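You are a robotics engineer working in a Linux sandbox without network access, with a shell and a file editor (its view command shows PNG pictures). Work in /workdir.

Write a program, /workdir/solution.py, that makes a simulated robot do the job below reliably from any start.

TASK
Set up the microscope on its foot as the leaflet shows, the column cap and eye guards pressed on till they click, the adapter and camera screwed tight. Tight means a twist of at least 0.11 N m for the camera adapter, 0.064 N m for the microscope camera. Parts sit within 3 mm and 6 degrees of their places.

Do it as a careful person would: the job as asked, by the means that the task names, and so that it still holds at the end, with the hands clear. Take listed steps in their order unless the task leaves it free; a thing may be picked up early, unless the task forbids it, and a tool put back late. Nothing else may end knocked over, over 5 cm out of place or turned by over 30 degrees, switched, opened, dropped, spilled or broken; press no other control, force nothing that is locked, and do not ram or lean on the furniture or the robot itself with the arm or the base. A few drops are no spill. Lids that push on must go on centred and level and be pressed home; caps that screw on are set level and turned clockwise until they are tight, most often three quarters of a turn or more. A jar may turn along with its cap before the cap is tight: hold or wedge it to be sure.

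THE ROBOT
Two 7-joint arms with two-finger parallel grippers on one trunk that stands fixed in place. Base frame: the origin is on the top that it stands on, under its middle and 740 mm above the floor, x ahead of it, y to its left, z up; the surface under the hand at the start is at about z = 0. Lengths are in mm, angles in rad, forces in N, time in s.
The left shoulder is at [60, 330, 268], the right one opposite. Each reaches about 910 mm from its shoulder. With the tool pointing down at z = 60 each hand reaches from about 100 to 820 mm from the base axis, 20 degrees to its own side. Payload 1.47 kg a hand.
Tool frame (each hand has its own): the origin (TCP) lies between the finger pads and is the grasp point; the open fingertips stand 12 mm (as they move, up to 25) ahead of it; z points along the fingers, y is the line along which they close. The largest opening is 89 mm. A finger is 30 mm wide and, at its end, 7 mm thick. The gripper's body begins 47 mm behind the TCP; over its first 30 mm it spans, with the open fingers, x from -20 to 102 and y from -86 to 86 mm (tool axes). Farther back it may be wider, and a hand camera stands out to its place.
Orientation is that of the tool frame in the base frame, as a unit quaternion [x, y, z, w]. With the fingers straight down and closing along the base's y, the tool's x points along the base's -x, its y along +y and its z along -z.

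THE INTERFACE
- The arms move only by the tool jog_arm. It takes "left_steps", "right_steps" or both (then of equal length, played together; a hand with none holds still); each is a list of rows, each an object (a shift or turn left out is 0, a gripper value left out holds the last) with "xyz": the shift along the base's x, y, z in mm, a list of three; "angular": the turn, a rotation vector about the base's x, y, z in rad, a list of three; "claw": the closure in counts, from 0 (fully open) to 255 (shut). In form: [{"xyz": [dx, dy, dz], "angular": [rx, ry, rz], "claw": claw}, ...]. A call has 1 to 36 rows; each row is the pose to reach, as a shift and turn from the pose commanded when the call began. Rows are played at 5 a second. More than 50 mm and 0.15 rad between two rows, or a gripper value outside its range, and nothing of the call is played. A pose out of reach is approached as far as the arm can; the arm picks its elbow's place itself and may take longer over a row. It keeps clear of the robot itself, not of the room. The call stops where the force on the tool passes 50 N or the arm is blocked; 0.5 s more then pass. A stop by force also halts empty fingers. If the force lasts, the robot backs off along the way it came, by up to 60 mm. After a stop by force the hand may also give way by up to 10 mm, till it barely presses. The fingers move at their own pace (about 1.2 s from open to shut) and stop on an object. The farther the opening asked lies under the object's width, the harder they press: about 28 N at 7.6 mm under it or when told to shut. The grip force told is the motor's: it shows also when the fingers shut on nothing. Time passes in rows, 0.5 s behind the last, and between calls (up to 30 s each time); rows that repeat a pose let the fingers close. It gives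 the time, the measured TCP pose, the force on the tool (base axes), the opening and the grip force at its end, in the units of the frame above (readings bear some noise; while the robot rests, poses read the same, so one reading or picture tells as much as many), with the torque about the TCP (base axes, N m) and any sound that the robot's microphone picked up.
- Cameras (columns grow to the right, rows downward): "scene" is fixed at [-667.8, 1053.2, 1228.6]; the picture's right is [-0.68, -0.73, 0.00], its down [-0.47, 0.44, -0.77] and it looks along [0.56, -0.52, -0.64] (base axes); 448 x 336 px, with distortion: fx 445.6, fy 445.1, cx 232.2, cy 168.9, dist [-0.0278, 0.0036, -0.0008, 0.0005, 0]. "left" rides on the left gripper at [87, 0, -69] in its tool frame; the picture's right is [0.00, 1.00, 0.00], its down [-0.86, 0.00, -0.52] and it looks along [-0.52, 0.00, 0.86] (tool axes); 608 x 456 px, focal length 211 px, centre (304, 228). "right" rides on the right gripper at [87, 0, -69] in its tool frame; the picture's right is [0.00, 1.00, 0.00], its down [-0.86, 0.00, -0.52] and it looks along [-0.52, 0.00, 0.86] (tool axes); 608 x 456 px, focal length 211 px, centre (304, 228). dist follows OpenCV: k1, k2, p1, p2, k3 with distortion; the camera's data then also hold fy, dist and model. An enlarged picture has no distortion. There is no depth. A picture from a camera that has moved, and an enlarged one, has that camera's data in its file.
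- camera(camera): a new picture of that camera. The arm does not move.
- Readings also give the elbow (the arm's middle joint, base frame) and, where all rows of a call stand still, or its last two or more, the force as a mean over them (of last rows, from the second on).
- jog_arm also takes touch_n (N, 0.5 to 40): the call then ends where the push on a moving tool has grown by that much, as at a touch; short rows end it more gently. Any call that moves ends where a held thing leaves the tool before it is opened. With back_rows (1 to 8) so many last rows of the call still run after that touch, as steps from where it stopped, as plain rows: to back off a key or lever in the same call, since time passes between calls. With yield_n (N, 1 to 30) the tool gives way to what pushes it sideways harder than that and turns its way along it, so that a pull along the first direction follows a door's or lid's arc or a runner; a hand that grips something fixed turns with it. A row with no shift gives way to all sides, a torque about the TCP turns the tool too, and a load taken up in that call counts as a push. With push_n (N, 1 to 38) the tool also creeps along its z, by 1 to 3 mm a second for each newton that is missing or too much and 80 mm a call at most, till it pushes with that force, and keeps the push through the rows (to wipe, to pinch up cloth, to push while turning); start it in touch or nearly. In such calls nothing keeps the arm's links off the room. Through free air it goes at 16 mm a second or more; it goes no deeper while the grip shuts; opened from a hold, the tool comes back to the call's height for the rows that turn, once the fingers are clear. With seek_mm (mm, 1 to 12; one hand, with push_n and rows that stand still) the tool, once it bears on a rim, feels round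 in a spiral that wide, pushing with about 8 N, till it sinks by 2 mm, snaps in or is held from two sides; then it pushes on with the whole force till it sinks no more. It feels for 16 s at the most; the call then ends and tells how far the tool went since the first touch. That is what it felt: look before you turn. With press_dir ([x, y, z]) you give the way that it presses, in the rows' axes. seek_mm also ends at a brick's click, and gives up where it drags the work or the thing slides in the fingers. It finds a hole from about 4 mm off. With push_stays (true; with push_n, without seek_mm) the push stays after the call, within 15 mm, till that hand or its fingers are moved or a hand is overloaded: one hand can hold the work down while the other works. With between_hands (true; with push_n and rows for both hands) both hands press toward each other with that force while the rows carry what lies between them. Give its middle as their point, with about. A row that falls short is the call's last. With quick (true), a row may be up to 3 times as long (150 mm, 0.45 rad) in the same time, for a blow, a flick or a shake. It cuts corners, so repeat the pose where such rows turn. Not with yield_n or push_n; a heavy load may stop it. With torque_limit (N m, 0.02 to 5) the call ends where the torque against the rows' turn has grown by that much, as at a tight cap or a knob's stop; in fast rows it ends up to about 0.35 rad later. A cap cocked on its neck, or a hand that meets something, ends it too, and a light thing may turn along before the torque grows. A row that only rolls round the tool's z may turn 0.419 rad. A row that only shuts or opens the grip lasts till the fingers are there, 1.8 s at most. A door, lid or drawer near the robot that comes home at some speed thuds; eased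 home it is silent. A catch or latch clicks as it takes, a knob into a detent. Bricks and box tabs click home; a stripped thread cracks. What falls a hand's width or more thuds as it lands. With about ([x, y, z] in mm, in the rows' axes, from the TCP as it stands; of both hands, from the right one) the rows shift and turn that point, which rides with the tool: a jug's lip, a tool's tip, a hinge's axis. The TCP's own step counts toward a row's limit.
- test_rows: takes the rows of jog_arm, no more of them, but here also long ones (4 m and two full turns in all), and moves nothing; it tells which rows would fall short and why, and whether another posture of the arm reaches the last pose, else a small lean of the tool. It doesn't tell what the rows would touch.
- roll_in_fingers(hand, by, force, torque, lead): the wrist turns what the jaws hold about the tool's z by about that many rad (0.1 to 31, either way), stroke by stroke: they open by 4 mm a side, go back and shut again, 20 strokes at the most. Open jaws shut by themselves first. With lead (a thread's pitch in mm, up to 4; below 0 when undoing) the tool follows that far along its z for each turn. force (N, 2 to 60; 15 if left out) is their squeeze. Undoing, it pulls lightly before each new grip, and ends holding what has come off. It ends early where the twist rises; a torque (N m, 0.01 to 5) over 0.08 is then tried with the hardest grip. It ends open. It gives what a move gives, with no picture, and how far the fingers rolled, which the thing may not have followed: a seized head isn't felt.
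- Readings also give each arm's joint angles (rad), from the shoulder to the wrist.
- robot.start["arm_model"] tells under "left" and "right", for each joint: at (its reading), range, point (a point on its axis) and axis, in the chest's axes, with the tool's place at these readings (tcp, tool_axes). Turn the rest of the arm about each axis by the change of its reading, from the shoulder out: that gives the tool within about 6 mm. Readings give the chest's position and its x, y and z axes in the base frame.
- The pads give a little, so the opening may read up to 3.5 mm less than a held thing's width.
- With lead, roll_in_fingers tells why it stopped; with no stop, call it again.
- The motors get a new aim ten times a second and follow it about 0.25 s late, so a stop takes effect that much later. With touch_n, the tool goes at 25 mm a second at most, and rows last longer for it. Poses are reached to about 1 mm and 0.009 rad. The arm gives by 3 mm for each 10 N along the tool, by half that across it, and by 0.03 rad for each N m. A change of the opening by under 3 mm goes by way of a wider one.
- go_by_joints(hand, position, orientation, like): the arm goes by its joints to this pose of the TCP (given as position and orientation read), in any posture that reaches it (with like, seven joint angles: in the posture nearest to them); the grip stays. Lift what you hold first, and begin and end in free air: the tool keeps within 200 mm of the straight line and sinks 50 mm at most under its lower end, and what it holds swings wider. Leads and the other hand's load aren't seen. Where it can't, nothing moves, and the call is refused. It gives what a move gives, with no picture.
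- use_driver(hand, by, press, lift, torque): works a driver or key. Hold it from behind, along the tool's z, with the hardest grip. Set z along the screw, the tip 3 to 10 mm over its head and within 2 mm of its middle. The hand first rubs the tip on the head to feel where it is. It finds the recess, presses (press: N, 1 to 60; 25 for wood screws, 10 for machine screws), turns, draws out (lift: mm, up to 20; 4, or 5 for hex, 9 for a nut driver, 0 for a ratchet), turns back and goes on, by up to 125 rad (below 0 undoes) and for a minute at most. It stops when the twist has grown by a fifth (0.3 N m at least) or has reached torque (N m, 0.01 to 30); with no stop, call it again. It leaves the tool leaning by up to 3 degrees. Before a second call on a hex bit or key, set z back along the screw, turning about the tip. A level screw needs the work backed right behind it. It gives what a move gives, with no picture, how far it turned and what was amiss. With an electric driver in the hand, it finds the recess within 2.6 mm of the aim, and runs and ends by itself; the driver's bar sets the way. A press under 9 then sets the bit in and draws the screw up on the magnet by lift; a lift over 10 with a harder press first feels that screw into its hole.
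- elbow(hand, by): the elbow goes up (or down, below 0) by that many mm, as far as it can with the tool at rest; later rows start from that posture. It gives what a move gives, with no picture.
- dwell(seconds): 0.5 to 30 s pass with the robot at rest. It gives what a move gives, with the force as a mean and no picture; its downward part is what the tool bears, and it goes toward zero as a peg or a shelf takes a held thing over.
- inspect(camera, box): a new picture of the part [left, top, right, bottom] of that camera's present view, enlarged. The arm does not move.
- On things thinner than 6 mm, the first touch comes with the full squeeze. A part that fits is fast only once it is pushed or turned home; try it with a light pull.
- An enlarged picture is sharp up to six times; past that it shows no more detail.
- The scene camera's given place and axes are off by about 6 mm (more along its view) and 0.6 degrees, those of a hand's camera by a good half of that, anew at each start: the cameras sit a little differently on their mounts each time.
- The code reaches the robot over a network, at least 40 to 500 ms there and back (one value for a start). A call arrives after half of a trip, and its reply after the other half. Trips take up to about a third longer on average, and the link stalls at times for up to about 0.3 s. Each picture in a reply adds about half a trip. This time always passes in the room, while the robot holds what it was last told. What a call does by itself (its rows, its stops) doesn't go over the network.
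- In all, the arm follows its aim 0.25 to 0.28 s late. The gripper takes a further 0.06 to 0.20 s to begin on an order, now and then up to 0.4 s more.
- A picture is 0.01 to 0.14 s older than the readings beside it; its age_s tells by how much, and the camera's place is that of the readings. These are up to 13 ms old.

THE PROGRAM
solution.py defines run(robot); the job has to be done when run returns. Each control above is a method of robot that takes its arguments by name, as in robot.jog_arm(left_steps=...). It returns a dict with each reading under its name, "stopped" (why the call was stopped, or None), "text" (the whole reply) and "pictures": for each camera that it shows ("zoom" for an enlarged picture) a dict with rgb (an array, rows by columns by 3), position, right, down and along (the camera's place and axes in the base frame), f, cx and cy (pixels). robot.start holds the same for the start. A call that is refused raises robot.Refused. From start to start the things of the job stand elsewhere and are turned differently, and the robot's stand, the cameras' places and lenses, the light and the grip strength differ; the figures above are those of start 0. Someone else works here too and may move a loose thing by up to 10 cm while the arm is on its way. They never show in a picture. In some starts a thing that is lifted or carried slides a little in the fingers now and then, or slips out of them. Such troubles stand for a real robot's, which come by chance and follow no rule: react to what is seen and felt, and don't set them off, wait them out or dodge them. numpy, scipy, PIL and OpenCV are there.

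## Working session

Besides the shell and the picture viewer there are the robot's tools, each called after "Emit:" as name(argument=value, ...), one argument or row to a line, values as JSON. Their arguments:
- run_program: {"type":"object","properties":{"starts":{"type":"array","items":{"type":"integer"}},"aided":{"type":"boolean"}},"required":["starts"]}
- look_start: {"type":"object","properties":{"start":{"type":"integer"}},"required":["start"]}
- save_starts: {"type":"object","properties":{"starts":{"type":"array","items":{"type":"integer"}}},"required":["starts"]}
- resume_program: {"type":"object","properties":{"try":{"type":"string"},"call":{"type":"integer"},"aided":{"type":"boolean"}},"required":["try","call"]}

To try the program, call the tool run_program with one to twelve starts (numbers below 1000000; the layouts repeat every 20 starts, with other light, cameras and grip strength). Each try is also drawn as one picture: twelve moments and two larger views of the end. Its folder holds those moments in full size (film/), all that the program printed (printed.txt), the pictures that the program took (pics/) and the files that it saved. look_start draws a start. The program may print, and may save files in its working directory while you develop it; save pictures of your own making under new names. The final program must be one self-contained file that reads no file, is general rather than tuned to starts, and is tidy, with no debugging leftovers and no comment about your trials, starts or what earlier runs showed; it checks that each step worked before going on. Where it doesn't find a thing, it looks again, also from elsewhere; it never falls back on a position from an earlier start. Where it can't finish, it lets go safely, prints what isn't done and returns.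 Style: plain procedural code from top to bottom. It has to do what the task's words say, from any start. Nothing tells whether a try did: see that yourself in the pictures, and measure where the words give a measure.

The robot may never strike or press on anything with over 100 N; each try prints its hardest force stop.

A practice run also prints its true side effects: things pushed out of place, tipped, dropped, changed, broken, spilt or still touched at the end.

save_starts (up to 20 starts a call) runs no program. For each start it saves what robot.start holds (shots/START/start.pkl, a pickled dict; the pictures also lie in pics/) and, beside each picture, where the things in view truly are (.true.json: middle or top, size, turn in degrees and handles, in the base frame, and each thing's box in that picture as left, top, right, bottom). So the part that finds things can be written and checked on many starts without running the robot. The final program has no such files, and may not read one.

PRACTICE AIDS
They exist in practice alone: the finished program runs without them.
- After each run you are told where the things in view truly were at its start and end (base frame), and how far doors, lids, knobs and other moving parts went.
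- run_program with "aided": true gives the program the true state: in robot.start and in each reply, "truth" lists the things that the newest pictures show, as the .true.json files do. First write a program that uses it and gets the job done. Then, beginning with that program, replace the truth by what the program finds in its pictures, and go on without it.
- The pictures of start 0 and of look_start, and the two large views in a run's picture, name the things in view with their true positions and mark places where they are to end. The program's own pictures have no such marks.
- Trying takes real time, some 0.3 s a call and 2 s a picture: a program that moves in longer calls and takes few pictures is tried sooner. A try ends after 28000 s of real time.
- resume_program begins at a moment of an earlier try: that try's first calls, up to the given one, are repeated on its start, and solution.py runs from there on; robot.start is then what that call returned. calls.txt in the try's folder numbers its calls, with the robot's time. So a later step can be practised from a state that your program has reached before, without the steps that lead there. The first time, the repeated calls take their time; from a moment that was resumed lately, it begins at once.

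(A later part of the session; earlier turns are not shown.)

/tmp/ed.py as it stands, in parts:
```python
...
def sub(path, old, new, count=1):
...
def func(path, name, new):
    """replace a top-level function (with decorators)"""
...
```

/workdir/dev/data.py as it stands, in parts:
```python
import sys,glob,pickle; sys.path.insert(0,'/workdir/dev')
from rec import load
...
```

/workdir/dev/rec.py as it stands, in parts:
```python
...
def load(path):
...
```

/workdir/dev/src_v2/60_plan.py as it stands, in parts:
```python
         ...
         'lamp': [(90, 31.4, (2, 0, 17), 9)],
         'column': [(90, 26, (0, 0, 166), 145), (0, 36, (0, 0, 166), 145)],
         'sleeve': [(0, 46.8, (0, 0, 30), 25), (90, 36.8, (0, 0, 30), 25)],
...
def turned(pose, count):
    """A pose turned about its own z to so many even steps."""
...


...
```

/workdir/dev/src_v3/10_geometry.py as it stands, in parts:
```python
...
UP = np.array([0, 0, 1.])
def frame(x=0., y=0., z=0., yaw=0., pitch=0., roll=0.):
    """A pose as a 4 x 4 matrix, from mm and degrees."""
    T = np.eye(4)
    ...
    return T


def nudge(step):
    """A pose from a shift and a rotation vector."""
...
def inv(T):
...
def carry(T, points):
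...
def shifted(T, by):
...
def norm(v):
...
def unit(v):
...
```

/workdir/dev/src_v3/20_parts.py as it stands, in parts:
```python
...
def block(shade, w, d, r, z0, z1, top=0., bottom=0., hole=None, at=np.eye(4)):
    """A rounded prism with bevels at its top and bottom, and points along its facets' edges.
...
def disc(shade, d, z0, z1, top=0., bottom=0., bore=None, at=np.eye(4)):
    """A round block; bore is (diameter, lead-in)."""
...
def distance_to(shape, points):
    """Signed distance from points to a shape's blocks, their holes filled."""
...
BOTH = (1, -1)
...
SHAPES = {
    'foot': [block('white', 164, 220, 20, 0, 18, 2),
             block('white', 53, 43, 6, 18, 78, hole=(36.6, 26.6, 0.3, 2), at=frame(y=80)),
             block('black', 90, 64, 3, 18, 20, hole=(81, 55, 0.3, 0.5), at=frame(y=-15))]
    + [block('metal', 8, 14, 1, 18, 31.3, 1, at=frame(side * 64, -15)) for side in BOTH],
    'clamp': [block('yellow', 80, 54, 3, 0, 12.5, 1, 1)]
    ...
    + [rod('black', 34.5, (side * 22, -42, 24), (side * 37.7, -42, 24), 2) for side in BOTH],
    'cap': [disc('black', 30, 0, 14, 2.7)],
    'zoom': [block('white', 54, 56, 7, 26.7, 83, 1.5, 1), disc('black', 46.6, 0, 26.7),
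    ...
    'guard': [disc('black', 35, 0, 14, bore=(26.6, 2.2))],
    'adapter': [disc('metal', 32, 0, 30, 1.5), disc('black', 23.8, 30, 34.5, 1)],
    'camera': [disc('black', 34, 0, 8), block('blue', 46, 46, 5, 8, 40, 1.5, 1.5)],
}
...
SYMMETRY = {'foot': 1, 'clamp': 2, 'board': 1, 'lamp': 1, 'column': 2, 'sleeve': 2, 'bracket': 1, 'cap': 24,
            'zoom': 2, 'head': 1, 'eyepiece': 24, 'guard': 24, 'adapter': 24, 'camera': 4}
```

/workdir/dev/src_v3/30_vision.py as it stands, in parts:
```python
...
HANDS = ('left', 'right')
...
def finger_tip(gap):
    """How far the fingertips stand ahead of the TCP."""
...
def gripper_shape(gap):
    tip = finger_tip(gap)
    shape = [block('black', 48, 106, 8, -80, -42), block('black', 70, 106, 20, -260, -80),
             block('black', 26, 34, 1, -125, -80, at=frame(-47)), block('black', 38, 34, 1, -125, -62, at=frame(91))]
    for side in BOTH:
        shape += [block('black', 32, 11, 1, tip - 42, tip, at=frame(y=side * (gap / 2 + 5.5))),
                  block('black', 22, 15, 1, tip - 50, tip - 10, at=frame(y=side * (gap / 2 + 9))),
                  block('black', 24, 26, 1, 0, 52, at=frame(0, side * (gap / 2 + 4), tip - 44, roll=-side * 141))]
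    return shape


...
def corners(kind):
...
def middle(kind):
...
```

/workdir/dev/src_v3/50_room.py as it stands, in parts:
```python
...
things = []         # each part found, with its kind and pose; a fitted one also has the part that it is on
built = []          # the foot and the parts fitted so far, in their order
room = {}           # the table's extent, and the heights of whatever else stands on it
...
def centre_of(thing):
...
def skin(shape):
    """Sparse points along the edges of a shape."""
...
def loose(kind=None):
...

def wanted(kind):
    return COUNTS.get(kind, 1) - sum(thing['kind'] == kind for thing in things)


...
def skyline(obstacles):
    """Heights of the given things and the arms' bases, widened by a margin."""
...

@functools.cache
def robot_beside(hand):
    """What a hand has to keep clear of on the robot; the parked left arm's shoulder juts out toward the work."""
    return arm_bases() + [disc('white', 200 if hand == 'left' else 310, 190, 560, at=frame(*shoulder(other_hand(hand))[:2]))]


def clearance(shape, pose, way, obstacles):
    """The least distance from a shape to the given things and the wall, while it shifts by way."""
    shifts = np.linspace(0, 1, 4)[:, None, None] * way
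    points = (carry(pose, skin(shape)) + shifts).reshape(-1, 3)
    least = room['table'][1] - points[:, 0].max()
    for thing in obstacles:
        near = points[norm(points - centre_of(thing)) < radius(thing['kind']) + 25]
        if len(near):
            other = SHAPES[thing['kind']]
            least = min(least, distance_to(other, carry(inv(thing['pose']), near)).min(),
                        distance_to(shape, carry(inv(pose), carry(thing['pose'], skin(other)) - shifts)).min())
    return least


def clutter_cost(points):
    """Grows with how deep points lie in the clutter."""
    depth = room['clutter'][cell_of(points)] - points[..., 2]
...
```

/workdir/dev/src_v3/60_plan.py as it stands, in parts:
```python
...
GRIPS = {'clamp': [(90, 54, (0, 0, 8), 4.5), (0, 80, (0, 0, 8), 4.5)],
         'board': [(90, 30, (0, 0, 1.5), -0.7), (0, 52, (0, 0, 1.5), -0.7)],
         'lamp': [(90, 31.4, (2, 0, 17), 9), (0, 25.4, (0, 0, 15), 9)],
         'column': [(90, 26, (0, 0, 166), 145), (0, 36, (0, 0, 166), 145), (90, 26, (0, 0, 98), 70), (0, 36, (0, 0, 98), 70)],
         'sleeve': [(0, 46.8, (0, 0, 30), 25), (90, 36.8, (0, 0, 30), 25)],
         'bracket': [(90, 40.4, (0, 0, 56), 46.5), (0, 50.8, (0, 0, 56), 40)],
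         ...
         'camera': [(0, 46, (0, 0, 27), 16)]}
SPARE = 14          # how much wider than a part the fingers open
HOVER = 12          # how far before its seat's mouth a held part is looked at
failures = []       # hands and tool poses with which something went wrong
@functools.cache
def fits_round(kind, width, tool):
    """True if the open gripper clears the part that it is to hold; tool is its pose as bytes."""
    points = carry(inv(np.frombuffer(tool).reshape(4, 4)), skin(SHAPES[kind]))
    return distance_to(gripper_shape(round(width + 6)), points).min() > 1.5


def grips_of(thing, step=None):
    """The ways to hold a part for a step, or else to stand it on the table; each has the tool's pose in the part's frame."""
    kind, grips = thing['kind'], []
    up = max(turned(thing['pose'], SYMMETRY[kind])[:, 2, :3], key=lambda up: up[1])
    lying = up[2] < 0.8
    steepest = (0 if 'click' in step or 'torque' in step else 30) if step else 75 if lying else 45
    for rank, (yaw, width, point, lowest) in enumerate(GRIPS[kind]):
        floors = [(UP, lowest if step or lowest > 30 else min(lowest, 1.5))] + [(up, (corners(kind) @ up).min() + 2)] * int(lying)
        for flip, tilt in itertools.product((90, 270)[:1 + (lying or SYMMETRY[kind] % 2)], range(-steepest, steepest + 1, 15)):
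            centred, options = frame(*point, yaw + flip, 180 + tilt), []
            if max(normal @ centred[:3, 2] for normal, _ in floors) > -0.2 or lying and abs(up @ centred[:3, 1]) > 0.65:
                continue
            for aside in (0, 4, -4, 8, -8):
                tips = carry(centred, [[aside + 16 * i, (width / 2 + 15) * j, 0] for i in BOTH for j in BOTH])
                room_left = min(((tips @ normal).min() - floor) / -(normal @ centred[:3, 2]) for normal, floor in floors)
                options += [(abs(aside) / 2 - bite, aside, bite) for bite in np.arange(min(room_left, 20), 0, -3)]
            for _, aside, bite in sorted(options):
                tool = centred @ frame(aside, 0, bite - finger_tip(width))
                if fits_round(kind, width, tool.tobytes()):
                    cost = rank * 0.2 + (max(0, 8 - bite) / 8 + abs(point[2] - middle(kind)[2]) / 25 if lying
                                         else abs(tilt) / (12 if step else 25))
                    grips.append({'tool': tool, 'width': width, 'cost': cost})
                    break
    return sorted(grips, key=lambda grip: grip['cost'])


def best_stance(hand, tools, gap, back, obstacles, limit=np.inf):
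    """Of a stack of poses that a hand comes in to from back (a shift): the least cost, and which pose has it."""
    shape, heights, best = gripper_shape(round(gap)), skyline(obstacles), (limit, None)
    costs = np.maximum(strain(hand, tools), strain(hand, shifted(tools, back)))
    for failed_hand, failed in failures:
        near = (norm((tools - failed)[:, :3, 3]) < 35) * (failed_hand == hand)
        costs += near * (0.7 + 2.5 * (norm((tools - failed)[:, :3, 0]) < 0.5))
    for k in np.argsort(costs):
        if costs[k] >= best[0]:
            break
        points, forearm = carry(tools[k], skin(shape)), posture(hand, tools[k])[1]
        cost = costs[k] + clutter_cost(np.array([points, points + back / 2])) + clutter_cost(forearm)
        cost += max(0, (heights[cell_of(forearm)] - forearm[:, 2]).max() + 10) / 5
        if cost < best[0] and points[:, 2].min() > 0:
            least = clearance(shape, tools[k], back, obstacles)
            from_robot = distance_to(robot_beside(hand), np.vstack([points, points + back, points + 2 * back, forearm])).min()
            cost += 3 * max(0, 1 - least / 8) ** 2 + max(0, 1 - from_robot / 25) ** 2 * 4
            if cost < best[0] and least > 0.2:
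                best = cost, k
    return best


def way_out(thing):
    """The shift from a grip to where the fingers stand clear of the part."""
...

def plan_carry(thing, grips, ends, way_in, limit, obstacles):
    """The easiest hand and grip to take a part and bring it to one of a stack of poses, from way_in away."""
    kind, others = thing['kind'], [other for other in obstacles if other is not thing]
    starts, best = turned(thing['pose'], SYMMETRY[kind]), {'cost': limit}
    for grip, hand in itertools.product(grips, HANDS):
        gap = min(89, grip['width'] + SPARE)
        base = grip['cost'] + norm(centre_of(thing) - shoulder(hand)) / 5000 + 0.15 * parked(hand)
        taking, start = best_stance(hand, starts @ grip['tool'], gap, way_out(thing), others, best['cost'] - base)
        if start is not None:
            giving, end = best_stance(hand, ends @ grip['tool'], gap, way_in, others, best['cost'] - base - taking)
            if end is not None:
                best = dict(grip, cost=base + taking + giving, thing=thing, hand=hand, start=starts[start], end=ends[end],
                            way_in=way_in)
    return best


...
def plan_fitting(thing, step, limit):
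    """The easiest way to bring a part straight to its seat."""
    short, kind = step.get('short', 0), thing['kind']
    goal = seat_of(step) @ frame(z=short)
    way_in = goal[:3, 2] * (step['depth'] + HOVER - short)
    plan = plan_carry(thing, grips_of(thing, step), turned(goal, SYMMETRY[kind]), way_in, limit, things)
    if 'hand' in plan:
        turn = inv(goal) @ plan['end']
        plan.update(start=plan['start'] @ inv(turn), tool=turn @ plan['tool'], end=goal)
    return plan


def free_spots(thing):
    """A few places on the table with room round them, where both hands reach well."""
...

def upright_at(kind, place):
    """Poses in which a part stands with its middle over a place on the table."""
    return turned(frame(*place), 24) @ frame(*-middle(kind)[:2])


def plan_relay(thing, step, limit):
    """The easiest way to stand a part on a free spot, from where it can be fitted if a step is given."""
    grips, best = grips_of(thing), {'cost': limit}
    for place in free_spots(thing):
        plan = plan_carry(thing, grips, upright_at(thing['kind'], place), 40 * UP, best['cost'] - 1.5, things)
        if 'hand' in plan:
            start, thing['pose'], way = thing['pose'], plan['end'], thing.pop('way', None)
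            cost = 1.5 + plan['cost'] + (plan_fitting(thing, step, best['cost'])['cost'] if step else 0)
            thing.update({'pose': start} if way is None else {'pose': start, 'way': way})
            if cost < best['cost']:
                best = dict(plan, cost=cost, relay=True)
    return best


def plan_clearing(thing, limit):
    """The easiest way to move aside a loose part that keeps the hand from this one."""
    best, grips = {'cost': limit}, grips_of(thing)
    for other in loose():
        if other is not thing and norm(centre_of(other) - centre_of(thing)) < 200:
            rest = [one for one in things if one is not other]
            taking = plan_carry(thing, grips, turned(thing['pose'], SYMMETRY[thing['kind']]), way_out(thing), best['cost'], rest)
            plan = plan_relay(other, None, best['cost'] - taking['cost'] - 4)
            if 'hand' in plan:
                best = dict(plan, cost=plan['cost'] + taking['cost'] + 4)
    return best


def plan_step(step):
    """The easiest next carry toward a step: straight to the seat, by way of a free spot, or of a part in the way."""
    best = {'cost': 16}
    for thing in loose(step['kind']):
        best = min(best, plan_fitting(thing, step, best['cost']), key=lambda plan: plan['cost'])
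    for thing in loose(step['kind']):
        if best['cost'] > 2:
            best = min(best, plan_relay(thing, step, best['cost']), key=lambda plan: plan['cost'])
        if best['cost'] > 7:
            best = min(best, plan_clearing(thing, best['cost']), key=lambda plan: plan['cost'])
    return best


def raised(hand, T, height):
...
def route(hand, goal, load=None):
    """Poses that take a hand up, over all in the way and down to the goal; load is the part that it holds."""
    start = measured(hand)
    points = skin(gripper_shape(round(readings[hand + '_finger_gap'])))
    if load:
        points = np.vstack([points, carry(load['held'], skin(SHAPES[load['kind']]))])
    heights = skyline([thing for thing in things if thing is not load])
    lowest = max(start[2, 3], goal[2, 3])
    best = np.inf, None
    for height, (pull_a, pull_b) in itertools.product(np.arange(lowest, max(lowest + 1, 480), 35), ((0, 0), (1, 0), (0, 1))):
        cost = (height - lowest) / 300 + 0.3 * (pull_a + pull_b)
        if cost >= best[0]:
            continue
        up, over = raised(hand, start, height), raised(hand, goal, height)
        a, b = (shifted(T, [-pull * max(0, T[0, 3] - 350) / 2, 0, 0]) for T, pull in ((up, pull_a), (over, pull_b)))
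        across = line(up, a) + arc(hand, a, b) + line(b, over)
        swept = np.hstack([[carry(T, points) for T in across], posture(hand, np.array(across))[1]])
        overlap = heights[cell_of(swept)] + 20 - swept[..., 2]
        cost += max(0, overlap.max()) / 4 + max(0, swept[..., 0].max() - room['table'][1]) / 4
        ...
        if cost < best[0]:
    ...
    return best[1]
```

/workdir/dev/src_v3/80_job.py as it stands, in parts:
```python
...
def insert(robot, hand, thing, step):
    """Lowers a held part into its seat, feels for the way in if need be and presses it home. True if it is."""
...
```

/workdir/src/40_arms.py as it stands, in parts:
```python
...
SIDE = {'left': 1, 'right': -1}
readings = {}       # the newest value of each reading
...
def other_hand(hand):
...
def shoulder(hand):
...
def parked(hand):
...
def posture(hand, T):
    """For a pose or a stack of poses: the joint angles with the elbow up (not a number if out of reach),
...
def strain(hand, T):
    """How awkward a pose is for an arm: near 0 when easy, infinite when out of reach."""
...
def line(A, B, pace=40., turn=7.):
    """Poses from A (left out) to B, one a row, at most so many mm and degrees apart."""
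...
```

View /workdir/v/a.png

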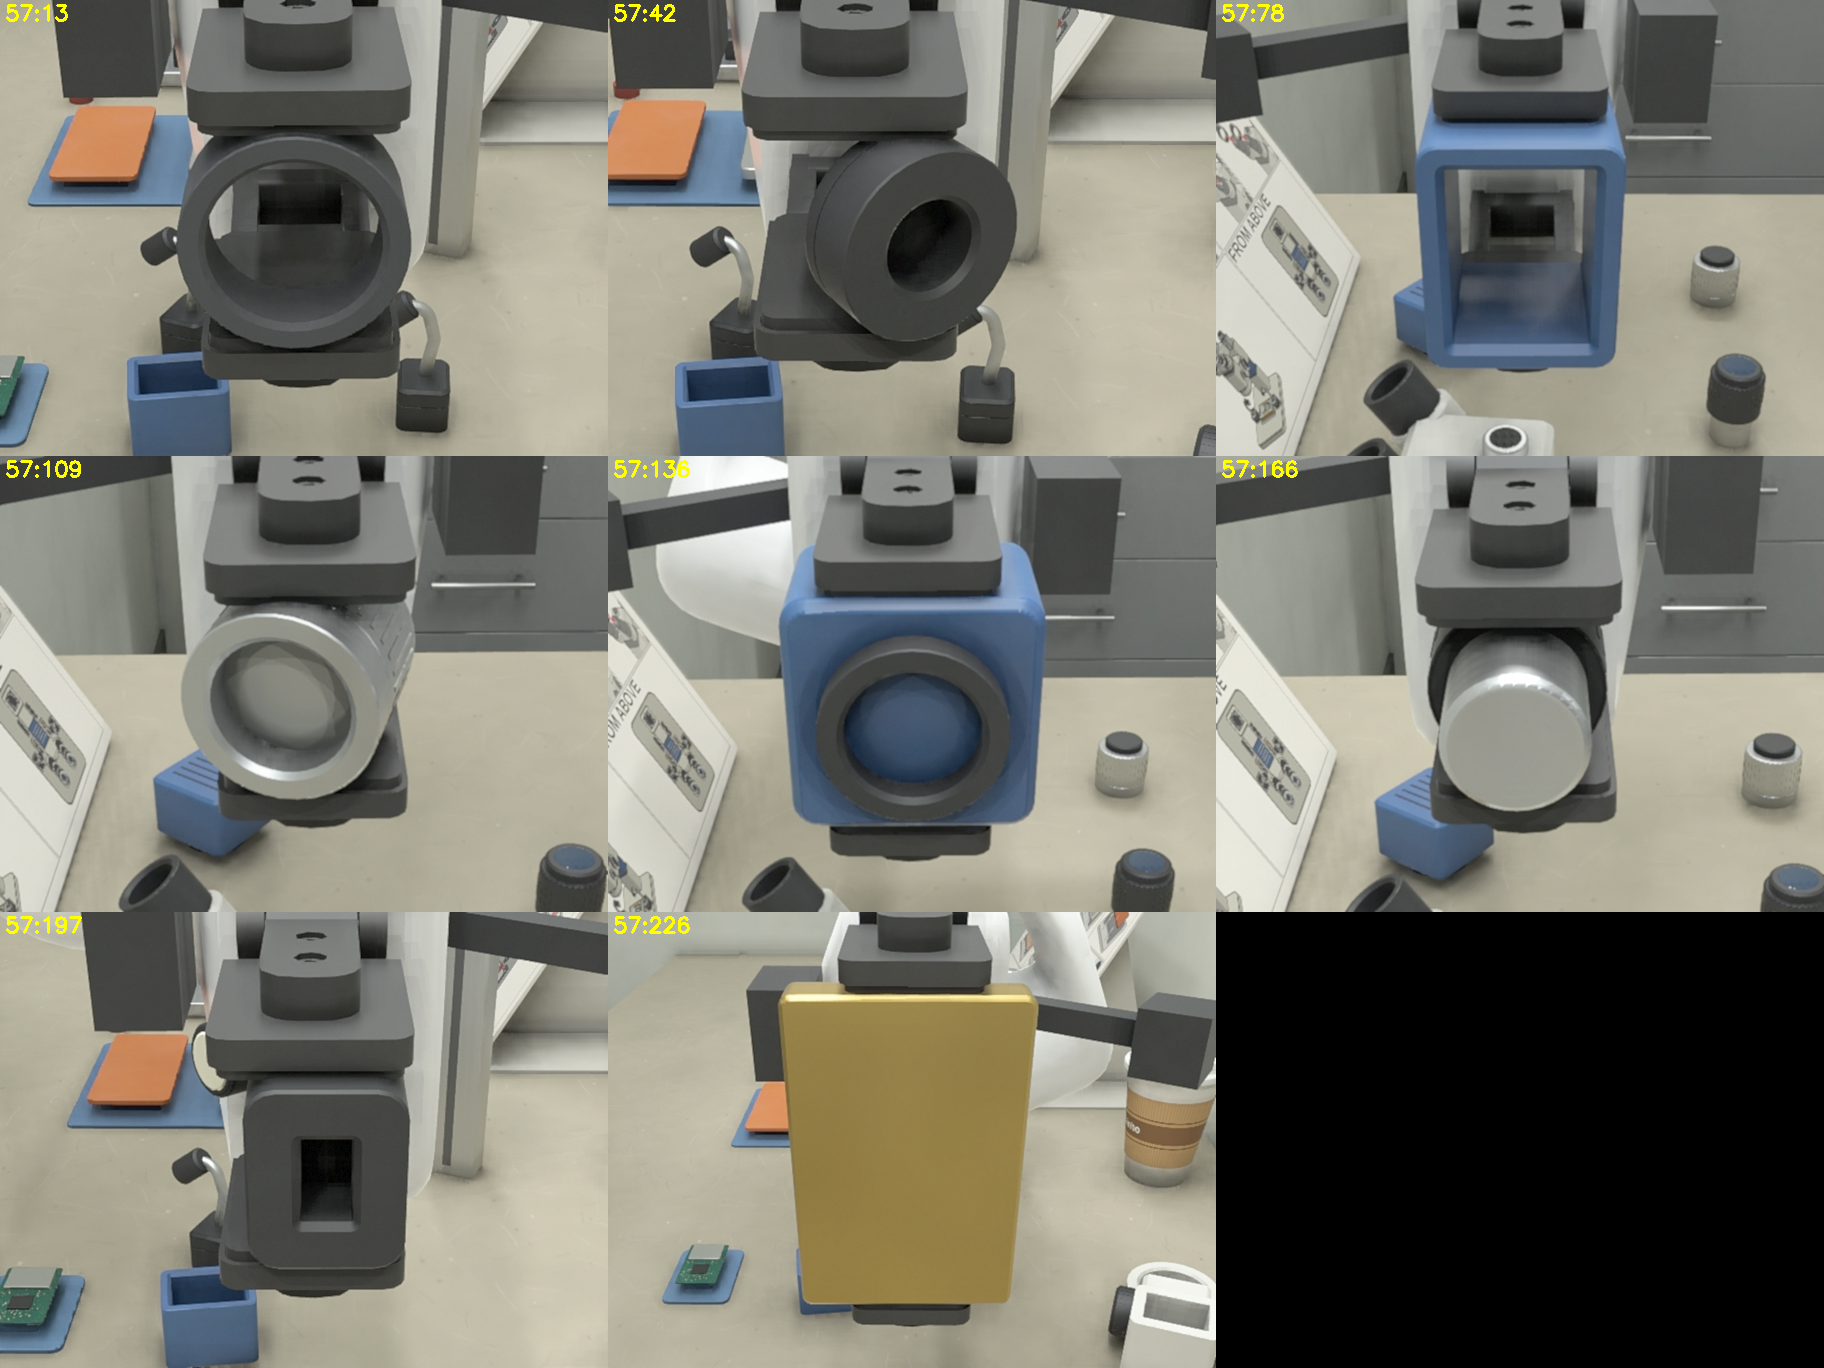

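```bash
cd /workdir; cat > /tmp/e3.py <<'E'
import sys; sys.path.insert(0,'/workdir/dev')
from ed import *
# shapes: undersides
sub('20_parts.py',"'cap': [disc('black', 30, 0, 14, 2.7)],","'cap': [disc('black', 30, 0, 14, 2.7), disc('black', 14.4, -0.05, 0)],")
sub('20_parts.py',"disc('black', 23.8, 30, 34.5, 1)],","disc('black', 23.8, 30, 34.5, 1), disc('metal', 22.4, -0.05, 0)],")
sub('20_parts.py',"'camera': [disc('black', 34, 0, 8), block('blue', 46, 46, 5, 8, 40, 1.5, 1.5)],","'camera': [disc('black', 34, 0, 8, bore=(24.4, 0.1)), block('blue', 46, 46, 5, 8, 40, 1.5, 1.5)],")
func('30_vision.py','rests','''@functools.cache
def mass_centre(kind):
    sizes = np.array([solid['size'] for solid in SHAPES[kind]])
    return np.average([solid['hull'].mean(0) for solid in SHAPES[kind]], 0, sizes[:, 0] * sizes[:, 1] * (sizes[:, 4] - sizes[:, 3]))


@functools.cache
def rests(kind):
    """The poses in which a part can stand or lie on a level surface, upright first."""
    points = corners(kind) - mass_centre(kind)
    faces = ConvexHull(points).equations
    rocked = frame(roll=10) @ turned(np.eye(4), 120)
    poses = [np.eye(4)]
    for *down, offset in faces[np.argsort(-faces[:, 3])]:
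        pose = np.eye(4)
        pose[:3, :3] = Rotation.align_vectors([[0, 0, -1]], [down])[0].as_matrix()
        stable = (points @ (rocked @ pose)[:, 2, :3].T).min(0).max() < offset + 0.05
        new = all((turned(pose, SYMMETRY[kind])[:, 2] @ other[2]).max() < 0.95 for other in poses)
        if stable and new and not (kind in REVERSIBLE and pose[2, 2] < -0.5):
            poses.append(pose)
    return [shifted(pose, [0, 0, -carry(pose, corners(kind))[:, 2].min()]) for pose in poses]
''')
s=open('/workdir/src/20_parts.py').read()+"REVERSIBLE = ('sleeve', 'guard')      # the same at both ends\n"; open('/workdir/src/20_parts.py','w').write(s)
sub('30_vision.py',"block('black', 32, 11, 1, tip - 42, tip, at=frame(y=side * (gap / 2 + 5.5)))","block('black', 31, 9, 1, tip - 42, tip, at=frame(y=side * (gap / 2 + 4.5)))")

sub('60_plan.py',"""(0, 36, (0, 0, 166), 145), (90, 26, (0, 0, 98), 70), (0, 36, (0, 0, 98), 70)],""","""(0, 36, (0, 0, 166), 145)],""")
sub('60_plan.py',"SPARE = 14          # how much wider than a part the fingers open\n","")
func('60_plan.py','grips_of','''def upright(thing):
    return thing['pose'][2, 2] > 0.8


def pinches(kind, pose, tilts):
    """The ways to pinch one of a part's blocks from above, however it lies; each has the tool's pose in the part's frame."""
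    floor, grips = carry(pose, corners(kind))[:, 2].min(), []
    for solid in SHAPES[kind]:
        w, d, r, z0, z1 = solid['size']
        place, round_one = pose @ inv(solid['into']), r >= w / 2
        place = place @ frame(yaw=round_one * np.degrees(np.arctan2(place[2, 1], place[2, 0])))
        for k, facing in enumerate(turned(place, 8 if round_one else 4)):
            closing, width = facing[:3, 1], (d, w)[k % 2]
            if abs(closing[2]) > 0.4 or not 12 < width < 82 or z1 - z0 < 1.5:
                continue
            across = unit(np.cross(UP, closing))
            facing[:3, :3] = np.column_stack([across, closing, np.cross(across, closing)])
            levels = np.linspace(z0 + 3, z1 - 3, 3) if z1 - z0 > 10 else [(z0 + z1) / 2]
            for level, tilt, aside, bite in itertools.product(levels, tilts, (0, 11, -11), (3, 12)):
                centred = shifted(facing, level * place[:3, 2]) @ frame(pitch=tilt) @ frame(aside)
                tips = carry(centred, [[16 * i, (width / 2 + 15) * j, 0] for i in BOTH for j in BOTH])
                bite = min(bite, (tips[:, 2].min() - floor - 0.3) / -centred[2, 2])
                tool = inv(pose) @ centred @ frame(z=bite - finger_tip(width))
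                if bite > min(2.5, (z1 - z0) / 4):
                    lever = norm(carry(inv(tool), mass_centre(kind)) - [0, 0, 15])
                    grips.append({'tool': tool, 'width': width, 'cost': lever / 30 + 1 / (bite + 1) + abs(tilt) / 40 + 6 / width})
    return sorted((grip for grip in grips if fits_round(kind, grip['width'], grip['tool'])), key=lambda grip: grip['cost'])


def grips_of(thing, step=None):
    """The ways to hold a part for a step, or else to move it on the table; each has the tool's pose in the part's frame."""
    kind, grips = thing['kind'], []
    if not upright(thing):
        return [] if step else pinches(kind, thing['pose'], (0, 25, -25))
    steepest = (0 if 'click' in step or 'torque' in step else 30) if step else 45
    for rank, (yaw, width, point, lowest) in enumerate(GRIPS[kind]):
        floor = lowest if step or lowest > 30 else min(lowest, 1.5)
        for flip, tilt in itertools.product((90, 270)[:1 + SYMMETRY[kind] % 2], range(-steepest, steepest + 1, 15)):
            centred, options = frame(*point, yaw + flip, 180 + tilt), []
            for aside in (0, 4, -4, 8, -8):
                room_left = (carry(centred, [[aside + 16 * i, 0, 0] for i in BOTH])[:, 2].min() - floor) / -centred[2, 2]
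                options += [(abs(aside) / 2 - bite, aside, bite) for bite in np.arange(min(room_left, 20), 0, -3)]
            for _, aside, bite in sorted(options):
                tool = centred @ frame(aside, 0, bite - finger_tip(width))
                if fits_round(kind, width, tool):
                    grips.append({'tool': tool, 'width': width, 'cost': rank * 0.2 + abs(tilt) / (12 if step else 25)})
                    break
    return sorted(grips, key=lambda grip: grip['cost'])
''')
func('60_plan.py','fits_round','''def fits_round(kind, width, tool):
    """True if the open gripper clears the part that it is to hold."""
    return distance_to(gripper_shape(round(width + 6)), carry(inv(tool), skin(SHAPES[kind]))).min() > 1.5
''')
func('60_plan.py','plan_carry','''def plan_taking(thing, grip, hand, limit, obstacles):
    """The easiest way for a hand to take a part with a grip; where room is short, the fingers open less."""
    starts, best = turned(thing['pose'], SYMMETRY[thing['kind']] if upright(thing) else 1), {'cost': limit}
    for spare, extra in ((14, 0), (7, 1.5)):
        gap = min(89, grip['width'] + spare)
        base = grip['cost'] + extra + norm(centre_of(thing) - shoulder(hand)) / 5000 + 0.15 * parked(hand)
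        cost, k = best_stance(hand, starts @ grip['tool'], gap, way_out(thing), obstacles, best['cost'] - base)
        if k is not None:
            best = dict(grip, cost=base + cost, thing=thing, hand=hand, start=starts[k], gap=gap)
    return best


def plan_carry(thing, grips, ends, way_in, limit):
    """The easiest hand and grip to take a part and bring it to one of a stack of poses, from way_in away."""
    others, best = all_but(thing), {'cost': limit}
    for grip, hand in itertools.product(grips, HANDS):
        plan = plan_taking(thing, grip, hand, best['cost'], others)
        if 'hand' in plan:
            cost, k = best_stance(hand, ends @ grip['tool'], plan['gap'], way_in, others, best['cost'] - plan['cost'])
            if k is not None:
                best = dict(plan, cost=plan['cost'] + cost, end=ends[k], way_in=way_in)
    return best
''')
sub('60_plan.py',"turned(goal, SYMMETRY[kind]), way_in, limit, things)","turned(goal, SYMMETRY[kind]), way_in, limit)")
sub('60_plan.py','''    """Of a stack of poses that a hand comes in to from back (a shift): the least cost, and which pose has it."""
''','''    """Of a stack of poses that a hand comes in to from back (a shift): the least cost, and which pose has it."""
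    if limit <= 0:
        return limit, None
''')
func('60_plan.py','upright_at','''def resting_at(thing, place):
    """Poses in which a part rests with its middle over a place on the table, the same way up as now."""
    kind = thing['kind']
    ways = np.vstack([turned(rest, SYMMETRY[kind]) for rest in rests(kind)[:1 if upright(thing) else None]])
    rest = ways[np.argmax(ways[:, 2, :3] @ thing['pose'][2, :3])]
    return turned(frame(*place), 24) @ shifted(rest, -carry(rest, middle(kind)) * [1, 1, 0])
''')
func('60_plan.py','plan_relay','''def plan_relay(thing, step, limit):
    """The easiest way to move a part to a free spot, from where it can be fitted if a step is given."""
    grips, best = grips_of(thing), {'cost': limit}
    for place in free_spots(thing):
        plan = plan_carry(thing, grips, resting_at(thing, place), 40 * UP, best['cost'] - 1.5)
        if 'hand' in plan:
            start, thing['pose'], way = thing['pose'], plan['end'], thing.pop('way', None)
            later = 0 if not step else plan_fitting(thing, step, best['cost'])['cost'] if upright(thing) else 6
            thing.update({'pose': start} if way is None else {'pose': start, 'way': way})
            if 1.5 + plan['cost'] + later < best['cost']:
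                best = dict(plan, cost=1.5 + plan['cost'] + later, relay=True)
    return best


def offering(hand, tool):
    """Poses that lead a hand from hanging down, off to its own side, to just before a slanting pose; its last joint keeps still."""
    near = tool @ frame(z=-50)
    aside = shifted(near, [0, SIDE[hand] * 130, 0])
    tilt = Rotation.align_vectors([-tool[2, :3]], [UP])[0].as_rotvec()
    poses = np.array([aside @ nudge(np.append([0, 0, 0], tilt * share)) for share in np.linspace(1, 0, 34)])
    rolls = np.nan_to_num(posture(hand, poses)[0][:, 6])
    return [T @ frame(yaw=SIDE[hand] * np.degrees(roll - rolls[-1])) for T, roll in zip(poses, rolls)] + line(aside, near)


def meeting(plan, second, limit):
    """Where, and turned how, a part can best be offered to the other hand's grip: the cost and the part's pose."""
    giver, kind, best = plan['hand'], plan['thing']['kind'], (limit, None)
    between = np.eye(4)
    between[:3, :3] = Rotation.align_vectors([[0, SIDE[giver], 0]], [(second['tool'] - plan['tool'])[:3, 2]])[0].as_matrix()
    for height, x, spin in itertools.product((250, 330, 410), (430, 350, 510), range(0, 360, 30)):
        pose, cost = frame(x, 0, height, pitch=spin) @ between @ frame(*-middle(kind)), height / 300 + abs(x - 430) / 200
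        for hand, grip in ((giver, plan), (other_hand(giver), second)):
            tool = pose @ grip['tool']
            cost += 99 if tool[2, 2] > 0.1 else abs(tool[0, 2])
            if cost < best[0]:
                cost += best_stance(hand, shifted(tool, -60 * UP)[None], 89, SIDE[hand] * np.array([0, 180, 0]),
                                    all_but(plan['thing']), best[0] - cost)[0]
                cost += strain(hand, np.array(offering(hand, tool))).max() + 1e-6
        best = min(best, (cost, pose), key=lambda option: option[0])
    return best


def plan_righting(thing, limit):
    """The easiest way to take a part that has fallen over and to pass it to the other hand, which can stand it upright."""
    kind, best = thing['kind'], {'cost': limit}
    up = max(turned(thing['pose'], 4), key=lambda pose: pose[2, 0])[2, :2]
    seconds = pinches(kind, frame(yaw=-(SYMMETRY[kind] > 4) * np.degrees(np.arctan2(*thing['pose'][2, 1::-1]))), [0])
    for grip in grips_of(thing):
        if grip['cost'] + seconds[0]['cost'] + 1 > best['cost']:
            break
        plans = [plan_taking(thing, grip, hand, best['cost'] - seconds[0]['cost'] - 1, all_but(thing)) for hand in HANDS]
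        plans = [plan for plan in plans if 'hand' in plan]
        for second in itertools.islice((one for one in seconds if plans and keep_apart(grip, one)), 3):
            for plan in plans:
                cost, pose = meeting(plan, second, best['cost'] - plan['cost'] - second['cost'])
                if pose is not None:
                    best = dict(plan, cost=plan['cost'] + second['cost'] + cost + -0.2, end=pose, second=second)
    return best


def keep_apart(grip, other):
    """True if two hands can come to their grips on one part, and open and shut, without meeting."""
    for one, two in ((grip, other), (other, grip)):
        for back, spare, room_between in ((0, 0, 2), (0, 14, 2), (25, 14, 4)):
            points = carry(inv(one['tool']) @ two['tool'] @ frame(z=-back), gripper_points(round(two['width'] + spare)))
            if distance_to(gripper_shape(round(one['width'])), points).min() < room_between:
                return False
    return True
''')
sub('60_plan.py',"    up = max(turned(thing['pose'], 4), key=lambda pose: pose[2, 0])[2, :2]\n","")
sub('60_plan.py'," + cost + -0.2, end=pose"," + cost - 0.2, end=pose")
sub('60_plan.py',"gripper_points(round(two['width'] + spare))","skin(gripper_shape(round(two['width'] + spare)), 2)")
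func('50_room.py','skin','''def skin(shape, every=7):
    """Sparse points along the edges of a shape."""
    return np.concatenate([solid['points'][::every] for solid in shape])
''')
sub('50_room.py','''def wanted(kind):''','''def all_but(*some):
    return [thing for thing in things if all(thing is not one for one in some)]


def wanted(kind):''')
func('60_plan.py','plan_clearing','''def plan_clearing(thing, limit):
    """The easiest way to move aside a loose part that keeps the hand from this one."""
    best, grips = {'cost': limit}, grips_of(thing)
    for other in loose():
        if other is not thing and norm(centre_of(other) - centre_of(thing)) < 200:
            taking = best['cost']
            for grip, hand in itertools.product(grips, HANDS):
                taking = plan_taking(thing, grip, hand, taking, all_but(thing, other))['cost']
            plan = plan_relay(other, None, best['cost'] - 2 * taking - 4)
            if 'hand' in plan:
                best = dict(plan, cost=plan['cost'] + 2 * taking + 4)
    return best
''')
func('60_plan.py','plan_step','''def plan_step(step):
    """The easiest next carry toward a step: to the seat, to the other hand, to a free spot, or of a part in the way."""
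    best = {'cost': 18}
    for thing in loose(step['kind']):
        plan = plan_fitting(thing, step, best['cost']) if upright(thing) else plan_righting(thing, best['cost'])
        best = min(best, plan, key=lambda plan: plan['cost'])
    for thing in loose(step['kind']):
        if best['cost'] > (2 if upright(thing) else 9):
            best = min(best, plan_relay(thing, step, best['cost']), key=lambda plan: plan['cost'])
        if best['cost'] > (7 if upright(thing) else 12):
            best = min(best, plan_clearing(thing, best['cost']), key=lambda plan: plan['cost'])
    return best
''')
sub('60_plan.py',"skyline([thing for thing in things if thing is not load])","skyline(all_but(load))")
E
python /tmp/e3.py; cd dev; cat > h2.py <<'E'
from data import *
import time,pickle
def note(*a): pass
C=load('/workdir/runs/021_start57'); readings.update(C[0][2]); del C
s=pickle.load(open('/workdir/runs/021_start57/state_67.pkl','rb')); room.update(s['room']); foot=s['things'][0]
np.set_printoptions(precision=1,suppress=True,linewidth=170)
for kind in sys.argv[1:] or GRIPS:
    for rest in rests(kind)[1:]:
        th={'kind':kind,'pose':frame(430,-250,0,37)@rest}; things[:]=[foot,th]; built[:]=[foot]
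        t=time.time(); p=plan_righting(th,18)
        print(kind,rest[2,:3].round(2),'%.1fs'%(time.time()-t),'%.2f'%p['cost'],len(grips_of(th)),*([p['hand'],p['width'],carry(p['tool'],[0,0,finger_tip(p['width'])]),p['tool'][:3,2],'|',p['second']['width'],carry(p['second']['tool'],[0,0,finger_tip(p['second']['width'])]),p['end'][:3,3]] if 'hand' in p else []),flush=True)
E
python h2.py clamp board lamp column sleeve bracket > /tmp/a.txt 2>&1 & timeout 500 python h2.py cap zoom head eyepiece guard adapter camera > /tmp/b.txt 2>&1; wait; cat /tmp/a.txt /tmp/b.txt
```

```text
clamp [-0.  0. -1.] 1.7s 1.38 136 left 54 [ 0.  -0.  14.7] [0. 0. 1.] | 80 [0.  0.  6.5] [430.    7.5 250. ]
clamp [ 0. -1.  0.] 0.9s 1.43 108 left 80 [-0.   3.   6.2] [ 0.  1. -0.] | 54 [0.  0.  0.3] [430.    5.3 244.7]
clamp [-1.  0.  0.] 19.9s 2.46 82 left 54 [10.9 -0.   8.1] [ 0.9 -0.   0.4] | 80 [0.  0.  6.5] [429.8   6.3 246. ]
board [-0.  0. -1.] 1.0s 2.66 24 left 30 [0.  0.  2.6] [0. 0. 1.] | 52 [0.  0.  0.3] [430.    1.5 250. ]
lamp [ 1.  -0.  -0.2] 21.0s 2.93 292 left 31.4 [-9.1  0.  25. ] [-1.   0.   0.2] | 15 [ 4.4  0.  45.2] [433.9  22.5 223.4]
lamp [-0.   1.  -0.2] 12.2s 2.80 100 right 25.4 [-0.  -9.7 24.6] [-0.  -1.   0.2] | 15 [ 4.4  0.  45.2] [437.2 -26.5 228.2]
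lamp [ 0.  -1.  -0.2] 17.9s 2.84 102 right 25.4 [ 0.   9.6 24.6] [0.  1.  0.2] | 15 [ 4.4  0.  45.2] [422.8 -26.5 228.2]
lamp [-1.   0.   0.2] 25.5s 3.01 184 left 31.4 [14.3 -0.  19.2] [ 1.  -0.  -0.2] | 15 [ 4.4  0.  45.2] [433.1  26.8 227.6]
column [-0.  1. -0.] 1.6s 4.42 84 right 36 [  0. -12.  92.] [-0. -1.  0.] | 26.4 [  0.   0. 155.] [430.  -68.6 181.4]
column [ 1. -0. -0.] 2.0s 4.43 216 left 26 [-12.   0.  92.] [-1.  0.  0.] | 26.4 [  0.   0. 155.] [412.2  68.6 183.7]
sleeve [ 0. -1.  0.] 1.0s 1.46 108 left 46.8 [-0. 12. 18.] [ 0.  1. -0.] | 36.8 [0. 0. 6.] [430.   12.7 237.3]
sleeve [ 1. -0.  0.] 15.1s 2.22 108 right 36.8 [-3. -0. 14.] [-1.  0.  0.] | 46.8 [0. 0. 6.] [426.7 -12.7 237.7]
bracket [-0.   0.4 -0.9] 3.3s 3.76 177 left 50.8 [ -0.  -11.3  30.2] [-0.  -0.4  0.9] | 50.8 [ -0. -11.  49.] [430.   42.7 295.9]
bracket [1. 0. 0.] 20.9s 4.30 110 right 34.5 [ 26.9 -34.2  31.8] [-1.  0. -0.] | 50.8 [ -0. -11.  49.] [487.9 -22.6 242.1]
bracket [-1.  0.  0.] 8.3s 4.23 124 right 34.5 [-26.9 -49.8  16.2] [ 1.  0. -0.] | 50.8 [ 0.  0. 20.] [372.1 -22.6 242.1]
bracket [ 0. -1.  0.] 3.0s 4.00 131 right 65.8 [ -0.  -83.   22.2] [-0.  1. -0.] | 50.8 [ 0.  0. 20.] [430.1  15.5 189.3]
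cap [-0.  0. -1.] 167.4s 2.42 240 left 30 [ 0. -0.  6.] [ 0. -0.  1.] | 30 [0. 0. 8.] [430.   7. 250.]
cap [1.  0.2 0. ] 150.5s 4.51 108 left 30 [-7.5 -1.5 -1.6] [-0.9 -0.2  0.4] | 30 [ 0. 11.  8.] [430.7   5.9 246.3]
zoom [-0.  1.  0.] 4.9s 2.82 68 right 46.6 [  0. -12.   3.] [ 0. -1. -0.] | 56 [ 0.   0.  42.9] [429.7 -33.9 216.1]
zoom [-0.8 -0.6  0. ] 1.5s 2.99 40 left 46.6 [9.5 7.4 3. ] [ 0.8  0.6 -0. ] | 56 [ 0.   0.  42.9] [424.5  33.9 216.5]
zoom [-0.8  0.6 -0. ] 1.8s 3.01 34 right 46.6 [ 9.5 -7.4  3. ] [ 0.8 -0.6  0. ] | 56 [ 0.   0.  42.9] [424.4 -33.9 216.5]
zoom [1. 0. 0.] 29.9s 2.78 190 left 56 [-12.   -0.   43.9] [-1.  0. -0.] | 56 [ 0.  0. 68.] [421.2  33.9 217.2]
zoom [ 0.9 -0.  -0.3] 11.7s 2.48 164 left 56 [-7.7 -0.  44.1] [-0.9 -0.   0.3] | 56 [ 0.  0. 68.] [432.6  39.2 222.4]
zoom [-0.  0. -1.] 7.1s 2.21 296 left 56 [ 0.  -0.  41.7] [0. 0. 1.] | 56 [ 0.   0.  51.9] [430.  48. 250.]
head [-0.  -0.2 -1. ] 4.5s 2.45 272 left 53.8 [-0.  -7.9 26.6] [0.  0.2 1. ] | 54 [ 0.  19.3 32.8] [430.   33.9 241. ]
head [-0.   0.9  0.5] 13.4s 3.23 130 right 54 [-0.  -2.4 39.3] [-0.  -0.9 -0.5] | 31.9 [ 31.  -28.3  45.9] [430.  -22.3 222.9]
head [-0.7  0.   0.7] 23.1s 5.21 110 left 22 [ 9.8 22.4 57.3] [ 0.7 -0.  -0.7] | 31.9 [ 31.  -50.3  45.9] [431.   13.6 217.7]
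head [ 0.7 -0.   0.7] 34.6s 4.50 122 right 31.9 [ 34.3 -26.8  43.2] [-0.7  0.  -0.7] | 38 [-31.   -6.5  23.8] [438.7 -13.7 218.8]
head [ 0.9 -0.3 -0.2] 4.3s 3.32 158 left 55.6 [-11.6  -0.    5.9] [-1.  -0.   0.2] | 54 [ 0.  19.3 19.6] [428.1  27.4 228.2]
head [-0.9 -0.3 -0.4] 6.3s 3.46 146 left 72 [15.3  8.3 12.8] [ 0.9 -0.   0.4] | 54 [ 0.  19.3 19.6] [442.9  28.9 234.9]
head [-0.9 -0.4  0. ] 5.7s 3.54 158 left 38 [-20.  -17.1  33. ] [ 0.9  0.4 -0. ] | 38 [31.  -6.5 14.8] [436.4  23.2 224.5]
head [ 0.9 -0.3  0.3] 5.2s 3.78 146 right 38 [ 23.9 -21.8  34.6] [-0.9  0.3 -0.3] | 38 [-31.   -6.5  14.8] [436.2 -19.9 221.7]
```

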